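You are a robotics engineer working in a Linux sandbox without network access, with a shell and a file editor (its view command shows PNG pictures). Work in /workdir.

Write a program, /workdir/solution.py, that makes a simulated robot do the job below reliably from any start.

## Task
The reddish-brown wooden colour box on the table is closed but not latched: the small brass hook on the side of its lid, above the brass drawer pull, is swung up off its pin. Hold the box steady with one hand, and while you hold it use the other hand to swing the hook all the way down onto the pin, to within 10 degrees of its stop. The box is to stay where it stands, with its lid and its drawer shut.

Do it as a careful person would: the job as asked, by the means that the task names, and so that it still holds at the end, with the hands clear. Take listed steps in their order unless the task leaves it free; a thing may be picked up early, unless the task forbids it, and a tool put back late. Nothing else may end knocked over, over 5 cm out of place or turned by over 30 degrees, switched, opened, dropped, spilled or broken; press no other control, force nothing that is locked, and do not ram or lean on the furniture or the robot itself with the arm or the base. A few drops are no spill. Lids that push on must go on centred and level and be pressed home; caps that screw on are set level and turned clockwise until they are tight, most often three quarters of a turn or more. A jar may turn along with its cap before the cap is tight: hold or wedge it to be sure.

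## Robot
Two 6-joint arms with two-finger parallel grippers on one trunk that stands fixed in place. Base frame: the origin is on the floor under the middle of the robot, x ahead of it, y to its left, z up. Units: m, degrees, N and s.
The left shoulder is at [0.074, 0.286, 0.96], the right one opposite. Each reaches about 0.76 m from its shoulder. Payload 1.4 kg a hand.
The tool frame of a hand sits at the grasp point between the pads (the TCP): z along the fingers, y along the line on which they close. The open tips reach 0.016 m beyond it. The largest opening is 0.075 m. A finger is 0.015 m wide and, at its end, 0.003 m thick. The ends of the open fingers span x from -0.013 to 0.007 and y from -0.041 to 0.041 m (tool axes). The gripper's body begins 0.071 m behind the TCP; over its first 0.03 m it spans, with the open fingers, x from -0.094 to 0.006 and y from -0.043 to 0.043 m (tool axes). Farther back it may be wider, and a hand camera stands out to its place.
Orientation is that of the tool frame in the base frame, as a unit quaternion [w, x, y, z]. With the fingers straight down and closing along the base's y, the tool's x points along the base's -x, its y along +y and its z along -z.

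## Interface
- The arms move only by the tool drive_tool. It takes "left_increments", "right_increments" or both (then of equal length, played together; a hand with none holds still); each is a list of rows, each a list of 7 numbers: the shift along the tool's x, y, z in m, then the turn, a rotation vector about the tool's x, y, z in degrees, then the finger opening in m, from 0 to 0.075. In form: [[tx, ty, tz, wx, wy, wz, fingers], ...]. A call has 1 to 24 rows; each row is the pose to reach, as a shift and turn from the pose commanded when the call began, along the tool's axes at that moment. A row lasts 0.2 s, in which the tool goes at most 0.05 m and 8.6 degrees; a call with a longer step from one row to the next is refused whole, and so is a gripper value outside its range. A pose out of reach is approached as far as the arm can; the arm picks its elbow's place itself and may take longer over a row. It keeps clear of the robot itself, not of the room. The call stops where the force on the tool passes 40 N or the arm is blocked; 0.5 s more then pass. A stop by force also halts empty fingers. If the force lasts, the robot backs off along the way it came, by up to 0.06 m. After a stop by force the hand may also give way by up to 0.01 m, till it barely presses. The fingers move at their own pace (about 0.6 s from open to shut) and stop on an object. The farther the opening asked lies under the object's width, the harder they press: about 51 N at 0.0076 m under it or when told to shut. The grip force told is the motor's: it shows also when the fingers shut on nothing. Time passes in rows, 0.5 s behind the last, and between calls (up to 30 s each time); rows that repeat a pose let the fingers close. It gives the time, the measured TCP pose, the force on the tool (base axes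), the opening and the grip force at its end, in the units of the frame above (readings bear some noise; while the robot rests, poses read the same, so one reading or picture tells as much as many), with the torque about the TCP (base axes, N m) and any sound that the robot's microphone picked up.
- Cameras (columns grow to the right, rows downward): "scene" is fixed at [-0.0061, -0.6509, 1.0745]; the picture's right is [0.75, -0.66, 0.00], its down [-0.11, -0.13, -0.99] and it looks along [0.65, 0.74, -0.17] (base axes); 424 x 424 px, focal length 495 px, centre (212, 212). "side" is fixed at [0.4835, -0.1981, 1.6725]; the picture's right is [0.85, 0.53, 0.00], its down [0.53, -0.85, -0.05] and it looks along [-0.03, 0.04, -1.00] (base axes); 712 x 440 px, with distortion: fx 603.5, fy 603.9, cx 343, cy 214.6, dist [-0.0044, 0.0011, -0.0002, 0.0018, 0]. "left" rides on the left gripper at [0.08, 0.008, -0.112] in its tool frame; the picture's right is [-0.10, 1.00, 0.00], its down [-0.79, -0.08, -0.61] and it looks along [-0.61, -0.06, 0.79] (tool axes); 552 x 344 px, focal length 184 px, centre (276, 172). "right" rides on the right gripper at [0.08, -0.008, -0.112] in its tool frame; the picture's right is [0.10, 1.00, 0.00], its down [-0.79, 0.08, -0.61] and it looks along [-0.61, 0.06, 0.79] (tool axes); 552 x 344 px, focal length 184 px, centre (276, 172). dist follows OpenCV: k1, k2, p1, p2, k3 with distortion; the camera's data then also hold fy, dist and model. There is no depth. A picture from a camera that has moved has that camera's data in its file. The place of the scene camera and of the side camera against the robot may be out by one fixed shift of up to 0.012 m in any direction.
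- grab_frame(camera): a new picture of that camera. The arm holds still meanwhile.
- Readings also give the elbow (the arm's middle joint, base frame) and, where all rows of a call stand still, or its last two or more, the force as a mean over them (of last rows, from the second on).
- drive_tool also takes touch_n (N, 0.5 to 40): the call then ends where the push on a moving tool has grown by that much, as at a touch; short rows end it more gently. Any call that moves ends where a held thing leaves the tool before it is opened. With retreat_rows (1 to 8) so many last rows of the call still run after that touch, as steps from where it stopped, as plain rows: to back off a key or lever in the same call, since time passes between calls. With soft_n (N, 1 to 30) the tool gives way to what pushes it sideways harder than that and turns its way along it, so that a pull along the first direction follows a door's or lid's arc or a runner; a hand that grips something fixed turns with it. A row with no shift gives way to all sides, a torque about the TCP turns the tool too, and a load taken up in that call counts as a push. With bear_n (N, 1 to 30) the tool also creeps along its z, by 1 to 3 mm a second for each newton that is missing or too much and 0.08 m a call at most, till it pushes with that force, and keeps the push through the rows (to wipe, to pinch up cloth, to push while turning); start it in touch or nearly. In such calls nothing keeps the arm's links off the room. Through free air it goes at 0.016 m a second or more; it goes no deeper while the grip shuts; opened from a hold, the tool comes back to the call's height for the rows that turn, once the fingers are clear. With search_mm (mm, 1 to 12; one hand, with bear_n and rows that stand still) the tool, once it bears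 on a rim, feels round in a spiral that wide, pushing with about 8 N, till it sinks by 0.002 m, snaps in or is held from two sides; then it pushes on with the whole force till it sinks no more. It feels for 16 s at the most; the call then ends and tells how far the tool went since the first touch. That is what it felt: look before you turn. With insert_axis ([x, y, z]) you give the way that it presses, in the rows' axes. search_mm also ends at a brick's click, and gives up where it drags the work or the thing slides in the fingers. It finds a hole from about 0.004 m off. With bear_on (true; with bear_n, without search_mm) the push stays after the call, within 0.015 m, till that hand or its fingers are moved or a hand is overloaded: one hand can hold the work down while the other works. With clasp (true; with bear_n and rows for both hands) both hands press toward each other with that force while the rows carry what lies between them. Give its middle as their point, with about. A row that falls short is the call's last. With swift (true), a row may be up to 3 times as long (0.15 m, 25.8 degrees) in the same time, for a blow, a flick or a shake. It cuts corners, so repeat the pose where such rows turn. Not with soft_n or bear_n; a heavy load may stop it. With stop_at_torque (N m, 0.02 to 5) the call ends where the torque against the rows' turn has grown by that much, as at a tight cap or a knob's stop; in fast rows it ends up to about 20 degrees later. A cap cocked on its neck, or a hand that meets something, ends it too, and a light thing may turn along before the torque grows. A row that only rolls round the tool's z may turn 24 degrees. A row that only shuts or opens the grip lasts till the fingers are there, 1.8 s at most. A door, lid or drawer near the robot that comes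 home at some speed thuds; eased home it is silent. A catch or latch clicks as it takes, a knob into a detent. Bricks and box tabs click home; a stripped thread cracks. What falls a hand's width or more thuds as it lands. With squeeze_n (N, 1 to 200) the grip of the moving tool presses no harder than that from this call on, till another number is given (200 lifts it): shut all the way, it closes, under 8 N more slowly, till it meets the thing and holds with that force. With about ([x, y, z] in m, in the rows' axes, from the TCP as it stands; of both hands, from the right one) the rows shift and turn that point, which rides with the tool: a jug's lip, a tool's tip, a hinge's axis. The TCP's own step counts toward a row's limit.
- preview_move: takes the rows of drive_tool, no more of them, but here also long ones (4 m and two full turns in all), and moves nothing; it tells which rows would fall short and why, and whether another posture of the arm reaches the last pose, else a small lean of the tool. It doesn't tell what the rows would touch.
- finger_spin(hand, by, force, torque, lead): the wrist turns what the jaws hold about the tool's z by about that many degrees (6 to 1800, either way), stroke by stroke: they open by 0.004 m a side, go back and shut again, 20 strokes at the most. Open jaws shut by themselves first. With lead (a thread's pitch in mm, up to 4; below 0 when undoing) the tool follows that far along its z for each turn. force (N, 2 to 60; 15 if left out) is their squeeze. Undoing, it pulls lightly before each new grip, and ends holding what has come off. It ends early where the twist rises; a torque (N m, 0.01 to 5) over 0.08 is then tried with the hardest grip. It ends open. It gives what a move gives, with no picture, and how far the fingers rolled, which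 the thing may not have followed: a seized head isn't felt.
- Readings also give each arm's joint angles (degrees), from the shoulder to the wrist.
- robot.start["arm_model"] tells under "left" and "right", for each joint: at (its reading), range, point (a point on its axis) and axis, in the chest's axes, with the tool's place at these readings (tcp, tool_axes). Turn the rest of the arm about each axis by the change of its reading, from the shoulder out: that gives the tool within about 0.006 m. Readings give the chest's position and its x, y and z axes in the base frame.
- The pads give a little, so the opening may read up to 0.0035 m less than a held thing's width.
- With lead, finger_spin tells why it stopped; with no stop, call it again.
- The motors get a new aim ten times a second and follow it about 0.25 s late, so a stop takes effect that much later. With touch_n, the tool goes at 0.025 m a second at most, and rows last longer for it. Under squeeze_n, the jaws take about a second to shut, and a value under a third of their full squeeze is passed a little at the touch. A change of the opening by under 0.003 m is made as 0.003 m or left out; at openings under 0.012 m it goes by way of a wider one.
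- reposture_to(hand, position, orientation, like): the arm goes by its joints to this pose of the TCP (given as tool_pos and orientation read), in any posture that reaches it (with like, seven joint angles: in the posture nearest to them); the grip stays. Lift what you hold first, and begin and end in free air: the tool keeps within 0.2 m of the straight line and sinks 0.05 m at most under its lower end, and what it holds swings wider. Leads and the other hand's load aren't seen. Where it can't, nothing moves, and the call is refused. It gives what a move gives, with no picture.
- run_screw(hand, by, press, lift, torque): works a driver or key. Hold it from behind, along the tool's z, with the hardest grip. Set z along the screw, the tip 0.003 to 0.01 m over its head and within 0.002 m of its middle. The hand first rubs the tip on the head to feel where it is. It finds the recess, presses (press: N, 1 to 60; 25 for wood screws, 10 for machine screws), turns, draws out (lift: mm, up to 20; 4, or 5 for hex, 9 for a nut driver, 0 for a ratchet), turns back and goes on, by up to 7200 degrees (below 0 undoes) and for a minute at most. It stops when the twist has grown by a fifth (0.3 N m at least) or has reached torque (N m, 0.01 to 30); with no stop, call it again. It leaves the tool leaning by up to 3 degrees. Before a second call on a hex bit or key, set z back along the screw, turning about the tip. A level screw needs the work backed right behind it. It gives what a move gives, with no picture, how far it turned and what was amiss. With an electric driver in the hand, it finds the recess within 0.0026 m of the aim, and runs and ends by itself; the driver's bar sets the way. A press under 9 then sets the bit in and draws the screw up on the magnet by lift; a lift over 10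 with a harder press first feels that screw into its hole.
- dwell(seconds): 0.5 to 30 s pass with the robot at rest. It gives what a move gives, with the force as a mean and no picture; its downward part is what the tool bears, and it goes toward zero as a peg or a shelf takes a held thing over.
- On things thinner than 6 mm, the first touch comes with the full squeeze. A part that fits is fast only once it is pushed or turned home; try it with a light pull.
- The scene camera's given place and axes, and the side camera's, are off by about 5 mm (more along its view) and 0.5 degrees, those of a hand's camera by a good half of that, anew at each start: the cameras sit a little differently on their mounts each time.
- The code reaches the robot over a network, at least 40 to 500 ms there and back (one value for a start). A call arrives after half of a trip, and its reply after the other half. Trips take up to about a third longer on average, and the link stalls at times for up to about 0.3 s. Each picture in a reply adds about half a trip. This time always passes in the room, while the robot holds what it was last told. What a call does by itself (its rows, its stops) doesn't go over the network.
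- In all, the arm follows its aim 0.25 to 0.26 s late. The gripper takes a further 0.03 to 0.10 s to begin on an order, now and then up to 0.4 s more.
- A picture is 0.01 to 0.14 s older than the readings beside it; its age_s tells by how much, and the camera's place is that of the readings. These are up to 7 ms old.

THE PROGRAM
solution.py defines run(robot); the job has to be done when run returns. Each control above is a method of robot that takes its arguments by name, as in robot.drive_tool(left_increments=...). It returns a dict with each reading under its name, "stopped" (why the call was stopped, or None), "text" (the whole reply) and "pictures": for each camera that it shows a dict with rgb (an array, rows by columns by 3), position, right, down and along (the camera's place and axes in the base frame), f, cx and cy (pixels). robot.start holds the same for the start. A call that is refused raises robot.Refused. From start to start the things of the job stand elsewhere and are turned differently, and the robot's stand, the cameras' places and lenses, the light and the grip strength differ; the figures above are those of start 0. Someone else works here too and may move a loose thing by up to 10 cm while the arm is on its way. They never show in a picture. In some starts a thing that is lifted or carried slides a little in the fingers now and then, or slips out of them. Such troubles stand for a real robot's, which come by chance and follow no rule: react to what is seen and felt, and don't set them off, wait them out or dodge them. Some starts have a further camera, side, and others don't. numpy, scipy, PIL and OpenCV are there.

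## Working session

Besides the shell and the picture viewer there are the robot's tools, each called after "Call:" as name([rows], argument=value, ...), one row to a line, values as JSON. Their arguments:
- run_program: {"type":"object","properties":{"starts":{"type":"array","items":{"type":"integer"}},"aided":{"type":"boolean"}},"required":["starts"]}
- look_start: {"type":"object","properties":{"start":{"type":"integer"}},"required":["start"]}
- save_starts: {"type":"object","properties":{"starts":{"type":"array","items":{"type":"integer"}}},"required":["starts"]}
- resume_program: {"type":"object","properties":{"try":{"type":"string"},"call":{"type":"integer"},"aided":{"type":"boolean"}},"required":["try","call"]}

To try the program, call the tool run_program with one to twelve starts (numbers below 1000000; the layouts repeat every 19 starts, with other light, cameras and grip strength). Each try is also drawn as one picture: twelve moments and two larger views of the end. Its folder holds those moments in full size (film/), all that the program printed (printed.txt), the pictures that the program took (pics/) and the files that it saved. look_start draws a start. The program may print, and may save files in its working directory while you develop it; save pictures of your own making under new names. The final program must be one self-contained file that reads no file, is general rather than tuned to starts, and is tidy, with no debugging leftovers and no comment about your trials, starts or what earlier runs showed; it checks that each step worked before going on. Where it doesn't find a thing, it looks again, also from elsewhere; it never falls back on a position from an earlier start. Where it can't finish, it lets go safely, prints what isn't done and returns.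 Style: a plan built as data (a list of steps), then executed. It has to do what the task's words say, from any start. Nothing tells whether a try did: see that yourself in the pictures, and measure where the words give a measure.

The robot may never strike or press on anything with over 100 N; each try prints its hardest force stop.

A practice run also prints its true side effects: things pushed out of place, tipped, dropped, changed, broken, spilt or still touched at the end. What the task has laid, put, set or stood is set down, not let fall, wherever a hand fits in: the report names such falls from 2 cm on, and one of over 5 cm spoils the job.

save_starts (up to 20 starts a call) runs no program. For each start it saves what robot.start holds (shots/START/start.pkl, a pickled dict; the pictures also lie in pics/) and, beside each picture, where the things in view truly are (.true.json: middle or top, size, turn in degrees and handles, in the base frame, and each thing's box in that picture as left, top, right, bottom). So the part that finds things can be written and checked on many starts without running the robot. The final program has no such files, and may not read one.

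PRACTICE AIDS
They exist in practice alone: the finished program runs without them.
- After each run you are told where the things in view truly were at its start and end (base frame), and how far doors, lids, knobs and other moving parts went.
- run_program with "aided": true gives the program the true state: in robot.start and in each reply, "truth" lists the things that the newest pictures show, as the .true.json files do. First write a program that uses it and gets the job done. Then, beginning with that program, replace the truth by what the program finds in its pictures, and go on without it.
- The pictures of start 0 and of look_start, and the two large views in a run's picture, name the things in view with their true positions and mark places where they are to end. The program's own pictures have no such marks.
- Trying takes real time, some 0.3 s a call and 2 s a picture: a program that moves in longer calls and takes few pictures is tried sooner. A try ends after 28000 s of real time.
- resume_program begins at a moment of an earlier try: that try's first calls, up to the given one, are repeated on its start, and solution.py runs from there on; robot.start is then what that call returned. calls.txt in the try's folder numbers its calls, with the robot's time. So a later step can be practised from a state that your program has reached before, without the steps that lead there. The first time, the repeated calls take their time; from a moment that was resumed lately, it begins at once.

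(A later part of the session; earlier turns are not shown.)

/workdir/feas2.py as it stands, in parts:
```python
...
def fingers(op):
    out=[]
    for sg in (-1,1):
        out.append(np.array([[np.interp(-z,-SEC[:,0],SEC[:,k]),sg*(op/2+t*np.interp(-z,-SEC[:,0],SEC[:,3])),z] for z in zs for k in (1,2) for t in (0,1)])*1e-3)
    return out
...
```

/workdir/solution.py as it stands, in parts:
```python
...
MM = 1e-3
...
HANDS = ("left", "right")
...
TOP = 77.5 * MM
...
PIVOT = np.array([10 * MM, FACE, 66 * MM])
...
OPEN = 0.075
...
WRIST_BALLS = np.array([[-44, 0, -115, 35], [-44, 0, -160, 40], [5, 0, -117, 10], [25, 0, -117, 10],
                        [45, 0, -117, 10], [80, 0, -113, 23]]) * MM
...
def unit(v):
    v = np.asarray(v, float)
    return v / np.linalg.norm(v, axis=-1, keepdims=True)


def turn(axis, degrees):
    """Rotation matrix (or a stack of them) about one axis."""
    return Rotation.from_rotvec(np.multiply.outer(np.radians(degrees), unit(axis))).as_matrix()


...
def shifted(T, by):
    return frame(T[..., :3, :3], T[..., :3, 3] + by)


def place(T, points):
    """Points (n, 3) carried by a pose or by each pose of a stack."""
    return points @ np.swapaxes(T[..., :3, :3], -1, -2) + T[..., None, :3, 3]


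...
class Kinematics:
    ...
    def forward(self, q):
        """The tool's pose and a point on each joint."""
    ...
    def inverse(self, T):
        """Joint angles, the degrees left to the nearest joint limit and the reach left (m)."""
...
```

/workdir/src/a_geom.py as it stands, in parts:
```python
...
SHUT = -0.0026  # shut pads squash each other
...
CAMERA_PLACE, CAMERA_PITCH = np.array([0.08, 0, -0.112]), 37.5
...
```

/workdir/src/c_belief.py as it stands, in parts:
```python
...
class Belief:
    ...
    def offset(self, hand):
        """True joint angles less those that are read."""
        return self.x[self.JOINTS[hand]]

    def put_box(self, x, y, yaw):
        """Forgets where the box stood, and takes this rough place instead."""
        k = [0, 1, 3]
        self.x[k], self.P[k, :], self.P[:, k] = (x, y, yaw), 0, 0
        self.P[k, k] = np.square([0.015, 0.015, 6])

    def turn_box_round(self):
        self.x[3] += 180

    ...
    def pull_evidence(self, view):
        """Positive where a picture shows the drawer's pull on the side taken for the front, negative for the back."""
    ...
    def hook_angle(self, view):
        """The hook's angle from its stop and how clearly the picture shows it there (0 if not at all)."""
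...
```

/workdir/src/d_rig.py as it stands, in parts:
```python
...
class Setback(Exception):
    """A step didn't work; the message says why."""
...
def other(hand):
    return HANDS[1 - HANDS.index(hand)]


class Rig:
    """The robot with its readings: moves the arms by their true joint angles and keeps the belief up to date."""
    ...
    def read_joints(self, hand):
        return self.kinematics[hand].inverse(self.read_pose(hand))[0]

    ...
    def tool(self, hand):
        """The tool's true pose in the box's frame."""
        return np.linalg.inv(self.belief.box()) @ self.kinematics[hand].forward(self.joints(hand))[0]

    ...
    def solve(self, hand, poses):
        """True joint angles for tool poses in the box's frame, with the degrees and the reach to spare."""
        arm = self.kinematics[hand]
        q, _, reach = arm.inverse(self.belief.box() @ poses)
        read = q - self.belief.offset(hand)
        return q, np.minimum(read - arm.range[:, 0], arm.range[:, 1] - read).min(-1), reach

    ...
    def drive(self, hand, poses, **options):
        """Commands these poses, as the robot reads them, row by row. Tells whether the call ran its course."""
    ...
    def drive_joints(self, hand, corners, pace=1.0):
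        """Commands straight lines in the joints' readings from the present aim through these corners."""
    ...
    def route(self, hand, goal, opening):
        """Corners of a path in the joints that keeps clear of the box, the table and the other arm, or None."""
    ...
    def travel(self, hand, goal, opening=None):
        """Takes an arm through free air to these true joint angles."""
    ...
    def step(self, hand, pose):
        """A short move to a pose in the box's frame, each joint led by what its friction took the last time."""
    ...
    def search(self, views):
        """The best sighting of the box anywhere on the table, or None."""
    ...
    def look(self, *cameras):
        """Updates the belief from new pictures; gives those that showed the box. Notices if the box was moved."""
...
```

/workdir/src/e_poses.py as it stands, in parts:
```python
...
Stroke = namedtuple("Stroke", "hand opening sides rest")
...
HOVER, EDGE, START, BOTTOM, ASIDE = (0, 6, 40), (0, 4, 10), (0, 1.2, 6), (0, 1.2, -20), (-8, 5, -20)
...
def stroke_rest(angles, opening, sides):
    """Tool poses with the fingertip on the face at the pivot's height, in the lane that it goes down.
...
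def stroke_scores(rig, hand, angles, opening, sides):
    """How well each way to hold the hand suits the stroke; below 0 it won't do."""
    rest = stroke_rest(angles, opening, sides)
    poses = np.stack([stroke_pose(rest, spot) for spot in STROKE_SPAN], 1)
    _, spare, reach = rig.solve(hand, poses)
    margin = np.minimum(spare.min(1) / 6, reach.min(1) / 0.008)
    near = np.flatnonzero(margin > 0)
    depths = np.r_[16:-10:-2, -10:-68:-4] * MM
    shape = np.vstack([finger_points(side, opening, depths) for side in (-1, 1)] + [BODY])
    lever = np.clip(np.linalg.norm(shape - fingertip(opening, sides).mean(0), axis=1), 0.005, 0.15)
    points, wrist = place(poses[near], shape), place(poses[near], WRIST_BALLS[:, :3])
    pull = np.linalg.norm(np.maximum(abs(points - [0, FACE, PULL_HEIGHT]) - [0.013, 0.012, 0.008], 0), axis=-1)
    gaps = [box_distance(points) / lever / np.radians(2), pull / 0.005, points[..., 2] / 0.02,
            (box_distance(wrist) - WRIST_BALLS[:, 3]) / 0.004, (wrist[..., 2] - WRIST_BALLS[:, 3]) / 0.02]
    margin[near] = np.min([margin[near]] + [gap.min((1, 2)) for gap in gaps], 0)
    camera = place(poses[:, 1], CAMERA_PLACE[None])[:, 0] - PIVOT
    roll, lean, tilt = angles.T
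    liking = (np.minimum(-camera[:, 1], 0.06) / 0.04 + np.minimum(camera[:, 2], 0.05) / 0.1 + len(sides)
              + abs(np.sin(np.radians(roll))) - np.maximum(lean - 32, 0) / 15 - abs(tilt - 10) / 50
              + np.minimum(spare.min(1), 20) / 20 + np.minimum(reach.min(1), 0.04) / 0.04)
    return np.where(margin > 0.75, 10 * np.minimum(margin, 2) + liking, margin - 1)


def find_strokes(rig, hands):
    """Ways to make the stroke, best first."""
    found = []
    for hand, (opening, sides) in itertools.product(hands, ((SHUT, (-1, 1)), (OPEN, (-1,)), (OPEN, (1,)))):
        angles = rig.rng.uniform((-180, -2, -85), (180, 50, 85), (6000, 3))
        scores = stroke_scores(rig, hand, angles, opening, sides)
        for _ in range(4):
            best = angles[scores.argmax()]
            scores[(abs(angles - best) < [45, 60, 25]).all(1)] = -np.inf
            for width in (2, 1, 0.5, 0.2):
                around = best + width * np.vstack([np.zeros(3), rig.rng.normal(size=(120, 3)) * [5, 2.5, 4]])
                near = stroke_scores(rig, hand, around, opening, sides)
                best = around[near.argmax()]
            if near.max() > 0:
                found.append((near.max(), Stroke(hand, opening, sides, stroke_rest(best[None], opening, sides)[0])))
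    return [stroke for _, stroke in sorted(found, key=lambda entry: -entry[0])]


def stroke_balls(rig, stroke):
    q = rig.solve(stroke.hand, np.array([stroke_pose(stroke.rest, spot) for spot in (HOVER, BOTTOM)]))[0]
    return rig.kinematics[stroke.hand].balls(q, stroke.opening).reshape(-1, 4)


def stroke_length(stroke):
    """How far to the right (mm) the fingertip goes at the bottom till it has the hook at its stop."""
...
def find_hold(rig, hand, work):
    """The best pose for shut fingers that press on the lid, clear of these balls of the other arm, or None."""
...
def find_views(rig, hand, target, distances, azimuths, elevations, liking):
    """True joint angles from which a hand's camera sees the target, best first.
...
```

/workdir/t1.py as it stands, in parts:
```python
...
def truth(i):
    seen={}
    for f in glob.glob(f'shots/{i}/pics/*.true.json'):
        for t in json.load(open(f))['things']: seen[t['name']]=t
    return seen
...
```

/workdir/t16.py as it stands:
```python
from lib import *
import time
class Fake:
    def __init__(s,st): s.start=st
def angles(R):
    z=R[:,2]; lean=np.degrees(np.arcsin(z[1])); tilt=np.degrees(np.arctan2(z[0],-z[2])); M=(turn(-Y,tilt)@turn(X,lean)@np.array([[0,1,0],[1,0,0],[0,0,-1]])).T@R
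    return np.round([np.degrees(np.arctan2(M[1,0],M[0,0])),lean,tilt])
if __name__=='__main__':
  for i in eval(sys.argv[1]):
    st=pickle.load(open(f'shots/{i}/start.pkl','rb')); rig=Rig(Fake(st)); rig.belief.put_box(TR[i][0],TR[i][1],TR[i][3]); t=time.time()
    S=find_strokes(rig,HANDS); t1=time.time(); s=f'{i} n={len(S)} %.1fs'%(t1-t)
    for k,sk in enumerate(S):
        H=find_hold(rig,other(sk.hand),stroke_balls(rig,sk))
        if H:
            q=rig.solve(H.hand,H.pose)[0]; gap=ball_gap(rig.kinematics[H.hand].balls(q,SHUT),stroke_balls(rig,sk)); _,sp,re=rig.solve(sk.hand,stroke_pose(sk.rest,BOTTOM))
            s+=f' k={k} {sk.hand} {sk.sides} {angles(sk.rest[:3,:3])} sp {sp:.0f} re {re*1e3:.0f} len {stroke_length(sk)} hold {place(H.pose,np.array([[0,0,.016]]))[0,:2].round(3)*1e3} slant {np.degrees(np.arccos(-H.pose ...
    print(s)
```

```bash
cd /workdir; python - <<'E'
s=open('src/e_poses.py').read()
s=s.replace('''    near = np.flatnonzero(margin > 0)
''','''    near = np.flatnonzero(margin > 0)[:1000]
    unchecked = np.flatnonzero(margin > 0)[1000:]
    margin[unchecked] = -1
''')
s=s.replace("points, wrist = place(poses[near], shape), place(poses[near], WRIST_BALLS[:, :3])","points, wrist = place(poses[near, 2:], shape), place(poses[near, 2:], WRIST_BALLS[:, :3])")
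s=s.replace("depths = np.r_[16:-10:-2, -10:-68:-4] * MM","depths = np.r_[16:-10:-3, -11:-68:-4] * MM")
i=s.index('def find_strokes'); j=s.index('def stroke_balls')
s=s[:i]+'''def find_strokes(rig, hands):
    """Ways to make the stroke, best first: with the fingers shut, then with one of the open fingers."""
    for grips in ([(SHUT, (-1, 1))], [(OPEN, (-1,)), (OPEN, (1,))]):
        found = []
        for hand, (opening, sides) in itertools.product(hands, grips):
            angles = rig.rng.uniform((-180, -2, -85), (180, 50, 85), (6000, 3))
            scores = stroke_scores(rig, hand, angles, opening, sides)
            for _ in range(4):
                best = angles[scores.argmax()]
                scores[(abs(angles - best) < [45, 60, 25]).all(1)] = -np.inf
                for width in (2, 1, 0.4):
                    around = best + width * np.vstack([np.zeros(3), rig.rng.normal(size=(100, 3)) * [5, 2.5, 4]])
                    near = stroke_scores(rig, hand, around, opening, sides)
                    best = around[near.argmax()]
                if near.max() > 0:
                    rest = stroke_rest(best[None], opening, sides)[0]
                    found.append((near.max(), Stroke(hand, opening, sides, rest)))
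        yield from (stroke for _, stroke in sorted(found, key=lambda entry: -entry[0]))


'''+s[j:]
open('src/e_poses.py','w').write(s)
s=open('t16.py').read().replace("S=find_strokes(rig,HANDS); t1=time.time(); s=f'{i} n={len(S)} %.1fs'%(t1-t)","S=find_strokes(rig,HANDS); t1=t; s=f'{i}'")
open('t16.py','w').write(s)
E
cat > src/f_job.py <<'E'


# ---------------------------------------------------------------- the job
LATCHED = 5  # degrees from the stop that count as home


class Job:
    def __init__(self, robot):
        self.rig = Rig(robot)
        self.stroke = self.hold = self.angle = None
        self.holding, self.strokes_made, self.way_out = False, 0, {hand: [] for hand in HANDS}

    def go_to_one_of(self, hand, choices):
        for q in choices:
            if self.rig.route(hand, q, self.rig.opening[hand]) is not None:
                return self.rig.travel(hand, q)
        raise Setback(f"the {hand} hand has no place to look from")

    def go_home(self, hand):
        self.back_off(hand)
        self.rig.travel(hand, self.rig.home[hand] + self.rig.belief.offset(hand))

    def back_off(self, hand):
        """Takes a hand away from the box by the way that was noted when it went there."""
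        while self.way_out[hand]:
            self.rig.step(hand, self.way_out[hand].pop(0))

    def settle(self, hand, pose, tolerance, tries=5):
        """Steps toward a pose, looking after each step, till the tool is within the tolerance (mm along each axis)."""
        for _ in range(tries):
            self.rig.step(hand, pose)
            seen = self.rig.look(hand)
            if np.all(abs(self.rig.tool(hand)[:3, 3] - pose[:3, 3]) < np.multiply(tolerance, MM)):
                return hand in seen
        return False

    # ---- the steps of the plan
    def find_box(self):
        rig = self.rig
        for hand, y in ((None, 0), ("right", -0.2), ("left", 0.2), ("right", 0.05), ("left", -0.05)):
            if hand:
                rig.belief.put_box(0.62, y, 0)
                self.go_to_one_of(hand, find_views(rig, hand, np.zeros(3), (0.42, 0.5), (140, 220), (35, 55),
                                                   lambda eyes: eyes[:, 2])[:5])
            sighting = rig.search([rig.view(name) for name in rig.fixed_cameras + list(HANDS)])
            if sighting:
                rig.belief = sighting.belief
            if hand:
                self.go_home(hand)
            if sighting:
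                return
        raise Setback("the box was not found")

    def find_front(self):
        """Each hand looks at the box, which also shows how far its readings are off; the pull marks the front."""
        rig, evidence = self.rig, 0
        for count, hand in enumerate(HANDS * 3):
            slant = (0.5, 0.5, 0.9, 0.9, 0.7, 0.7)[count]
            self.go_to_one_of(hand, find_views(rig, hand, TOP / 2 * Z, (0.27, 0.34), (-180, 180), (25, 50),
                                               lambda eyes: 2 * np.minimum(abs(unit(eyes)[:, 1]), slant))[:5])
            views = rig.look(*rig.fixed_cameras, hand)
            evidence += sum(rig.belief.pull_evidence(view) for view in views.values())
            self.go_home(hand)
            if count and abs(evidence) > 0.9:
                if evidence < 0:
                    rig.belief.turn_box_round()
                rig.front_known = True
                return
        raise Setback("the front of the box could not be told from its back")

    def choose_poses(self):
        for self.stroke in find_strokes(self.rig, HANDS):
            self.hold = find_hold(self.rig, other(self.stroke.hand), stroke_balls(self.rig, self.stroke))
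            if self.hold:
                return
        raise Setback("the hook is out of reach")

    def hold_box(self):
        rig, (hand, pose) = self.rig, self.hold
        above = shifted(pose, 0.05 * Z)
        rig.travel(hand, rig.solve(hand, above)[0], SHUT)
        rig.look(*rig.fixed_cameras, hand)
        self.way_out[hand] = [above]
        for height in (0.02, 0.004):
            self.settle(hand, shifted(pose, height * Z), (6, 6, 3), tries=3)
        self.press(hand, pose)
        self.holding = True

    def press(self, hand, pose):
        pass

    def read_hook(self):
        """Looks at the hook from close by, and from elsewhere if it doesn't show clearly."""
        rig, hand, tried = self.rig, self.stroke.hand, [np.ones(3)]

        def liking(eyes):
            apart = np.linalg.norm(eyes[:, None] - tried, axis=-1).min(1)
            off = eyes - PIVOT
            return 2 * np.minimum(-0.14 * off[:, 1] / np.sum(off * off, 1), 0.9) + 2 * np.minimum(apart / 0.06, 1)

        for _ in range(4):
            self.go_to_one_of(hand, find_views(rig, hand, PIVOT - 0.012 * Z, (0.12, 0.22), (-160, -20), (8, 50),
                                               liking)[:5])
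            view = rig.look(hand).get(hand)
            self.angle, clearness = rig.belief.hook_angle(view) if view else (None, 0)
            if clearness > 0.08:
                return
            tried.append(place(rig.tool(hand), CAMERA_PLACE[None])[0])
        self.angle = None
        raise Setback("the hook could not be made out")

    def swing_hook(self):
        rig, (hand, opening, _, rest) = self.rig, self.stroke
        pose = partial(stroke_pose, rest)
        rig.travel(hand, rig.solve(hand, pose(HOVER))[0], opening)
        rig.look(hand)
        self.way_out[hand] = [pose(HOVER)]
        self.settle(hand, pose((0, 5, 22)), (4, 3, 5), tries=3)
        self.settle(hand, pose(EDGE), (3, 2, 3))
        self.settle(hand, pose(START), (2.5, 1, 3))
        self.way_out[hand] = [pose(ASIDE), pose(ASIDE + 25 * Z), pose(HOVER)]
        for spot in np.linspace(START, BOTTOM, 7)[1:]:
            self.settle(hand, pose(spot), (3, 1.5, 3), tries=2)
        for shift in np.linspace(0, stroke_length(self.stroke) + 2 + 1.5 * self.strokes_made, 4)[1:]:
            self.settle(hand, pose(BOTTOM + shift * X), (1.5, 2, 3), tries=2)
        self.strokes_made += 1
        self.back_off(hand)

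    def check_hook(self):
        self.read_hook()
        if self.angle > LATCHED:
            raise Setback(f"the hook stands {self.angle} degrees from its stop")

    def let_go(self):
        for hand in (self.stroke.hand, self.hold.hand):
            self.go_home(hand)
        self.holding = False
E
cat > src/y_dev.py <<'E'


import pickle,time
class Rec:
    """records every call"""
    def __init__(s,robot):
        s._r=robot; s.start=robot.start; s.Refused=robot.Refused; s.log=[('start',{},robot.start)]; s.truth={}; s.notes=[]
        s.note_truth(robot.start)
    def note_truth(s,r):
        for t in r.get('truth',[]) or []: s.truth[t['name']]=t
    def __getattr__(s,n):
        def f(**kw):
            r=getattr(s._r,n)(**kw); s.log.append((n,kw,r)); s.note_truth(r); return r
        return f
    def say(s,*a): s.notes.append('[%d] '%(len(s.log)-1)+' '.join(map(str,a)))
    def save(s):
        pickle.dump(s.log,open('log.pkl','wb')); open('notes.txt','w').write('\n'.join(s.notes)+'\n')
np.set_printoptions(precision=1,suppress=True,linewidth=200)
def _wrap(cls,name):
    def deco(g):
        f=getattr(cls,name); setattr(cls,name,lambda self,*a,**k:g(f,self,*a,**k))
    return deco
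def _tip(T): return place(T,np.array([[0,0,0.016]]))[0]*1e3
@_wrap(Rig,'step')
def _(f,s,hand,pose,*a,**k):
    q0=s.read_joints(hand); r=f(s,hand,pose,*a,**k); s._target=pose
    s.robot.say('step',hand,'to',_tip(pose),'err',_tip(s.tool(hand))-_tip(pose),'dq',s.read_joints(hand)-q0,'lag',s.kinematics[hand].inverse(s.aim[hand])[0]-s.read_joints(hand),'F',s.reading[hand+'_force']); return r
@_wrap(Rig,'travel')
def _(f,s,hand,goal,*a,**k):
    s._target=np.linalg.inv(s.belief.box())@s.kinematics[hand].forward(goal)[0]; s.robot.say('travel',hand,goal.round()); return f(s,hand,goal,*a,**k)
@_wrap(Rig,'try_place')
def _(f,s,views,rough=None):
    r=f(s,views,rough); s._seen=' '.join('%s %d/%d'%(v.name,a,b) for v,a,b in zip(views,r.hits,r.pieces))
    if rough is not None: s.robot.say('   try',np.round(rough,2)*[100,100,1],s._seen)
    return r
@_wrap(Rig,'look')
def _(f,s,*c):
    h=c[-1]; t=time.process_time(); r=f(s,*c); hk=s.robot.truth.get('brass hook',{}).get('now')
    s.robot.say('  look',s._seen,'err',_tip(s.tool(h))-_tip(s._target) if h in HANDS and hasattr(s,'_target') else '','hook',hk,'%.1fs'%(time.process_time()-t)); return r
@_wrap(Belief,'hook_angle')
def _(f,s,v):
    r=f(s,v); REC.say('  hook_angle',r[0],round(float(r[1]),2)); return r
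@_wrap(Belief,'pull_evidence')
def _(f,s,v):
    r=f(s,v); REC.say('  pull',v.name,round(float(r),2)); return r
def angles(R):
    z=R[:,2]; lean=np.degrees(np.arcsin(z[1])); tilt=np.degrees(np.arctan2(z[0],-z[2])); M=(turn(-Y,tilt)@turn(X,lean)@np.array([[0,1,0],[1,0,0],[0,0,-1]])).T@R
    return np.round([np.degrees(np.arctan2(M[1,0],M[0,0])),lean,tilt])
@_wrap(Job,'choose_poses')
def _(f,s):
    f(s); REC.say('CHOSE box',s.rig.belief.x[:4]*[1e3,1e3,1e3,1],s.stroke.hand,s.stroke.sides,angles(s.stroke.rest[:3,:3]),'hold',_tip(s.hold.pose),'slant',round(np.degrees(np.arccos(-s.hold.pose[2,2]))),'off',s.rig.belief.offset('left'),s.rig.belief.offset('right'))
_run=globals().get('run')
def run(robot):
    global REC
    REC=Rec(robot)
    try: (globals().get('main') or _run)(REC)
    finally: REC.save()
E
cat > src/x_press.py <<'E'
def main(robot):
    J=Job(robot); rig=J.rig
    J.find_box(); J.find_front(); J.choose_poses(); J.hold_box()
    hand,pose=J.hold; K=rig.kinematics[hand]
    def st(tag):
        r=rig.reading; robot.say(tag,'tip',_tip(rig.tool(hand)),'lag',K.inverse(rig.aim[hand])[0]-rig.read_joints(hand),'F',r.get(hand+'_mean force'),r[hand+'_torque'],r['stopped'])
    for d in (0,-2,-4,-6): rig.step(hand,shifted(pose,d*MM*Z))
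    rig.look(hand); A=rig.aim[hand]; rec=[]
    for d in (0,3,6,9,12,15,18,21):
        P=shifted(A,-d*MM*Z); rig.drive(hand,np.array([P]*4)); st(f'down {d}'); rec.append((P,rig.reading))
    rig.look('scene',hand)
    rig.drive_joints(hand,K.inverse(shifted(A,0.02*Z))[0]); st('up')
    for d in (4,2): rig.step(hand,shifted(pose,d*MM*Z))
    down=(rig.aim[hand][:3,:3].T@-Z).tolist()
    try:
        rig.drive(hand,np.array([rig.aim[hand]]*15),bear_n=8,bear_on=True,insert_axis=down); st('bear'); robot.say(rig.reading['text'][-300:])
        rig.look('scene',hand); rig.reading=robot.dwell(seconds=2); st('dwell')
    except robot.Refused as e: robot.say('refused',e)
    pickle.dump(rec,open('rec.pkl','wb'))
E
cat > mk.sh <<'E'
#!/bin/bash
# mk.sh [experiment]: dev build
cd /workdir; cat src/[a-w]_*.py src/y_dev.py ${1:+src/x_$1.py} > solution.py
E
chmod +x mk.sh; ./mk.sh press; python t16.py "(0,3,5,7,11)"
```

```text
0 k=0 right (-1, 1) [-89.  31.  10.] sp 59 re 179 len 5.25 hold [-59.   4.] slant 38 gap 76 [37. 58. 53. 31. 87. 22.] 1.4s
3 k=0 right (-1, 1) [-41.  16.  63.] sp 44 re 26 len 4.5 hold [-46.  32.] slant 27 gap 95 [18. 57. 54. 43. 83. 63.] 0.9s
5 k=3 left (-1, 1) [110.  42.  16.] sp 21 re 44 len 4.25 hold [66. -6.] slant 49 gap 32 [ 16.  62.  51.  18.  89. -24.] 1.5s
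7 k=0 right (-1,) [-58.   4.  67.] sp 42 re 21 len 4.5 hold [-17.  49.] slant 31 gap 43 [26. 60. 52. 38. 82. 89.] 1.6s
11 k=0 right (-1,) [-57.   4.  67.] sp 23 re 30 len 4.5 hold [71. 23.] slant 22 gap 62 [27. 53. 60. 45. 83. 71.] 1.9s
```

Call:
run_program(starts=[0,10], aided=true)

```text
start 0: the program ran to its end; ended at 73 s after 46 calls; force stops 0; side effects: colour box lid is still touched; picture: runs/007_start0/film.png
truly, at the start (base frame, m): mahogany colour box middle [0.572, -0.139, 0.789], turned -52.0 degrees; brass hook middle [0.51, -0.182, 0.825], turned to 80.0 degrees (shut 0.0, open 80.0); brass drawer pull middle [0.51, -0.188, 0.779], turned to 0.1 degrees (shut 0.0, open 85.0); colour box lid middle [0.574, -0.138, 0.832], turned to -0.0 degrees (shut 0.0, open 100.0); colour box drawer middle [0.56, -0.149, 0.771], slid to 0.0 (shut 0.0, open 0.11)
truly, at the end (base frame, m): mahogany colour box middle [0.572, -0.139, 0.789], turned -52.0 degrees; brass hook middle [0.51, -0.182, 0.825], turned to 79.8 degrees (shut 0.0, open 80.0); colour box lid middle [0.574, -0.138, 0.832], turned to -0.0 degrees (shut 0.0, open 100.0); colour box drawer middle [0.56, -0.149, 0.771], slid to 0.0 (shut 0.0, open 0.11); brass drawer pull middle [0.51, -0.188, 0.779], turned to 0.4 degrees (shut 0.0, open 85.0); quill pen middle [0.784, -0.061, 0.763], turned -91.0 degrees; brown pencil stub middle [0.796, -0.067, 0.762], turned -92.0 degrees; fine red brush middle [0.809, -0.061, 0.761], turned -91.0 degrees; dip pen middle [0.825, -0.072, 0.764], turned -90.0 degrees; slant palette middle [0.876, -0.067, 0.772], turned -90.0 degrees; wooden cover middle [0.875, -0.069, 0.763], turned -90.0 degrees; gilt ink stick middle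 [0.874, -0.146, 0.764], turned -90.0 degrees; right ribbon tab middle [0.878, -0.134, 0.763], turned to -1.0 degrees (shut 0.0, open 50.0); gamboge lump middle [0.886, -0.08, 0.776], turned -90.0 degrees; natural sponge middle [0.875, 0.025, 0.779]; left ribbon tab middle [0.881, -0.005, 0.765], turned to -0.0 degrees (shut 0.0, open 50.0)
truly, parts that move: brass hook turns from 0 (shut) to 80 (open) degrees: 80 at the start, 79.8 to 80 on the way, 79.8 at the end; brass drawer pull turns from 0 (shut) to 85 (open) degrees: 0.1 at the start, 0.1 to 0.4 on the way, 0.4 at the end; colour box lid turns from 0 (shut) to 100 (open) degrees: -0 at the start, -0 to -0 on the way, -0 at the end; colour box drawer slides from 0 (shut) to 110 (open) mm: 0 at the start, 0 to 0 on the way, 0 at the end; supply drawer slides from 0 (shut) to 320 (open) mm: 0 at the start, 0 to 0 on the way, 0 at the end; right ribbon tab turns from 0 (shut) to 50 (open) degrees: -1 at the start, -1 to -1 on the way, -1 at the end; left ribbon tab turns from 0 (shut) to 50 (open) degrees: -0 at the start, -0 to -0 on the way, -0 at the end

start 10: the program ran to its end; ended at 74 s after 46 calls; force stops 0; side effects: colour box lid is still touched; picture: runs/007_start10/film.png
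truly, at the start (base frame, m): mahogany colour box middle [0.61, 0.097, 0.789], turned -4.0 degrees; brass hook middle [0.601, 0.022, 0.825], turned to 80.0 degrees (shut 0.0, open 80.0); colour box lid middle [0.61, 0.099, 0.832], turned to -0.0 degrees (shut 0.0, open 100.0); colour box drawer middle [0.609, 0.081, 0.771], slid to 0.0 (shut 0.0, open 0.11); brass drawer pull middle [0.605, 0.018, 0.779], turned to 0.1 degrees (shut 0.0, open 85.0)
truly, at the end (base frame, m): mahogany colour box middle [0.61, 0.096, 0.789], turned -4.0 degrees; brass hook middle [0.601, 0.022, 0.825], turned to 79.8 degrees (shut 0.0, open 80.0); colour box lid middle [0.61, 0.099, 0.832], turned to -0.0 degrees (shut 0.0, open 100.0); colour box drawer middle [0.609, 0.08, 0.771], slid to 0.0 (shut 0.0, open 0.11); brass drawer pull middle [0.605, 0.017, 0.779], turned to 0.4 degrees (shut 0.0, open 85.0); quill pen middle [0.834, -0.011, 0.763], turned -91.0 degrees; watercolour block middle [0.832, 0.285, 0.765], turned -87.0 degrees; brown pencil stub middle [0.846, -0.017, 0.762], turned -92.0 degrees; pen drawer middle [0.732, 0.35, 0.665], slid to 0.0 (shut 0.0, open 0.32); fine red brush middle [0.859, -0.011, 0.761], turned -91.0 degrees; dip pen middle [0.875, -0.022, 0.764], turned -90.0 degrees; natural sponge middle [0.925, 0.075, 0.779]; cut glass dish middle [0.925, 0.077, 0.774], turned -90.0 degrees; left ribbon tab middle [0.931, 0.045, 0.765], turned to -0.0 degrees (shut 0.0, open 50.0); slant palette middle [0.926, -0.017, 0.772], turned -90.0 degrees; wooden cover middle [0.925, -0.019, 0.763], turned -90.0 degrees
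truly, parts that move: brass hook turns from 0 (shut) to 80 (open) degrees: 80 at the start, 79.8 to 80 on the way, 79.8 at the end; colour box lid turns from 0 (shut) to 100 (open) degrees: -0 at the start, -0 to -0 on the way, -0 at the end; colour box drawer slides from 0 (shut) to 110 (open) mm: 0 at the start, 0 to 0 on the way, 0 at the end; brass drawer pull turns from 0 (shut) to 85 (open) degrees: 0.1 at the start, 0.1 to 0.4 on the way, 0.4 at the end; pen drawer slides from 0 (shut) to 320 (open) mm: 0 at the start, 0 to 0 on the way, 0 at the end; supply drawer slides from 0 (shut) to 320 (open) mm: 0 at the start, 0 to 0 on the way, 0 at the end; left ribbon tab turns from 0 (shut) to 50 (open) degrees: -0 at the start, -0 to -0 on the way, -0 at the end
```

```bash
cd /workdir; ls; cat runs/007_start0/notes.txt | cut -c1-220
```

```text
__pycache__
ba0.py
dbg
ex.py
feas.py
feas2.py
grid.py
kin.py
lib.py
m2.py
mk.sh
montage.py
pics
plot.py
runs
shots
solution.py
src
start0
t1.py
t10.py
t11.py
t12.py
t13.py
t14.py
t15.py
t16.py
t17.py
t2.py
t3.py
t4.py
t5.py
t6.py
t7.py
t8.py
t9.py
truth.pkl
up.py
z.py
[4]    try [ 58. -14. 125.] side 46/47 scene 53/55 left 0/0 right 0/0
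[4] travel left [42. 45. 78. 42. 83. 62.]
[9]   look side 46/48 scene 54/55 left 18/20 err [10.3  0.5  1. ] hook 80.0 0.4s
[9]   pull side 0.0
[9]   pull scene 1.0
[9]   pull left 0.0
[9] travel left [47. 21. 80. 75. 91. 45.]
[10] travel right [12. 44. 73. 68. 90. 30.]
[15]   look side 30/32 scene 26/27 right 26/29 err [ 7.9 13.2  0.6] hook 80.0 0.3s
[15]   pull side 0.0
[15]   pull scene 1.0
[15]   pull right 0.0
[15] travel right [  4.  -1. 107.  74.  91.   6.]
[16] CHOSE box [ 581.  -141.6  760.8  -52.1] right (-1, 1) [-90.  32.  10.] hold [-56.3  20.9  81. ] slant 42 off [ 0.9 -0.2  0.4 -3.8  0.3 -0.3] [-0.2  0.4 -1.   0.   1.4  1.2]
[16] travel left [34. 57. 45. 36. 82. 17.]
[20]   look side 38/40 scene 56/63 left 62/64 err [-3.9 -1.1  1.5] hook 80.0 0.3s
[21] step left to [-56.3  20.9 101. ] err [-0.3 -0.1  0.2] dq [-0.3  1.8  3.8 -5.5 -0.9  0.5] lag [-0.2  1.1 -0.3  0.1 -0.3  0.2] F [0.2, -0.5, 1.4]
[22]   look left 70/82 err [-0.3 -0.1  0.1] hook 80.0 0.1s
[23] step left to [-56.3  20.9  85. ] err [-0.5  0.3 -1.5] dq [-0.   0.9  2.  -2.7  0.1 -0.1] lag [-0.2  0.9 -0.1  0.  -0.4  0.2] F [-2.9, 2.3, 0.5]
[24]   look left 74/87 err [-0.6  1.  -1.4] hook 80.0 0.1s
[25] step left to [-56.3  20.9  81. ] err [ 0.4 -1.2  1. ] dq [ 0.2  0.4 -0.5  0.2  0.  -0. ] lag [ 0.2  0.7  0.6 -0.7  0.6  0.3] F [-6.3, 3.8, 0.8]
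[26] step left to [-56.3  20.9  79. ] err [0.7 2.9 3.7] dq [-0.2 -0.2  0.3 -0.6  0.4  0.1] lag [-0.1 -0.9  0.8 -0.6  0.2  0.1] F [-0.2, 0.5, 0.1]
[27] step left to [-56.3  20.9  77. ] err [2.6 0.1 5.2] dq [ 0.2 -0.3  1.1 -1.4 -0.3 -0. ] lag [ 0.2  1.3  0.3  0.2 -0.3  0.2] F [-3.8, 2.1, 1.8]
[28] step left to [-56.3  20.9  75. ] err [ 3.  -0.1  6.8] dq [ 0.1  0.2 -0.2  0.1  0.2  0.1] lag [ 0.1  1.4  0.5  0.7 -0.5  0. ] F [-2.3, 2.2, 2.0]
[29]   look left 79/90 err [2.7 2.9 7.3] hook 80.0 0.2s
[30] down 0 tip [-53.5  23.8  82.2] lag [ 0.1  1.4  0.5  0.8 -0.4  0. ] F [-2.72, 2.16, 2.65] [0.01, 0.0, 0.03] None
[31] down 3 tip [-53.4  23.7  82.1] lag [ 0.1  1.5  0.9  0.2 -0.4  0. ] F [-1.07, 0.95, 4.27] [0.08, 0.05, 0.06] None
[32] down 6 tip [-52.   23.9  82.2] lag [ 0.1  1.7  0.9  0.4 -0.3 -0. ] F [-0.83, 0.69, 4.25] [0.06, 0.03, 0.06] None
[33] down 9 tip [-51.   24.3  82.3] lag [ 0.1  1.9  1.1  0.3 -0.3  0.1] F [-0.51, 0.78, 4.84] [0.08, 0.05, 0.03] None
[34] down 12 tip [-49.7  24.5  82.3] lag [ 0.1  2.2  0.9  0.7 -0.4 -0. ] F [0.45, 0.28, 5.38] [0.06, 0.02, 0.04] None
[35] down 15 tip [-48.7  24.5  82.3] lag [ 0.1  2.3  1.2  0.5 -0.2  0. ] F [-0.81, 1.35, 5.49] [0.07, 0.03, 0.03] None
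[36] down 18 tip [-46.4  25.   82. ] lag [ 0.1  2.5  1.1  1.2 -0.1 -0. ] F [0.74, -0.02, 5.52] [0.06, 0.04, 0.04] None
[37] down 21 tip [-41.1  26.3  81.9] lag [ 0.1  2.5  0.9  2.9 -0.1  0. ] F [0.68, 0.33, 5.26] [0.06, -0.01, 0.02] None
[39]   look scene 53/60 left 85/94 err [15.6  5.4  7.8] hook 79.9 0.3s
[40] up tip [-54.1  21.7  83.9] lag [ 0.1 -0.4 -0.   2.  -0.1  0. ] F None [-0.04, -0.07, 0.04] None
[41] step left to [-56.3  20.9  85. ] err [ 0.9  0.7 -0.7] dq [ 0.2 -0.4  0.6 -0.1  0.5 -0.5] lag [ 0.2 -1.3  0.9 -0.2  0.3 -0.2] F [5.8, -3.1, -1.4]
[42] step left to [-56.3  20.9  83. ] err [-0.4 -0.   1.1] dq [ 0.  -0.5  1.1 -0.5  0.   0. ] lag [ 0.2 -0.9  0.3 -0.1  0.3 -0.2] F [5.5, -2.9, -0.3]
[43] bear tip [-40.4  25.5  83.1] lag [0. 0. 0. 0. 0. 0.] F [3.14, -1.4, 3.86] [0.06, 0.02, 0.0] None
[43] 49
right_gripper_force: 0.1
right_joint angles: [4.7, -2.6, 0.0, 108.3, 73.9, 89.9, 4.7]
right_elbow: [0.068, -0.299, 1.2241]
left joints allow a turn about the tool's z of: [140.0, -100.0]
chest position: [-0.0001, -0.0, 0.9601]
chest axes: [[1.0, 0.0, 0.0001], [0.0, 1.0, 0.0], [-0.0001, 0.0, 1.0]]
[45]   look scene 54/60 left 90/99 err [15.7  3.9  0.2] hook 79.8 0.2s
[46] dwell tip [-31.   27.6  82.9] lag [-0.  -0.6 -0.8  4.2 -0.   0. ] F [-0.26, 0.38, 5.69] [-0.01, -0.03, 0.03] None
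```

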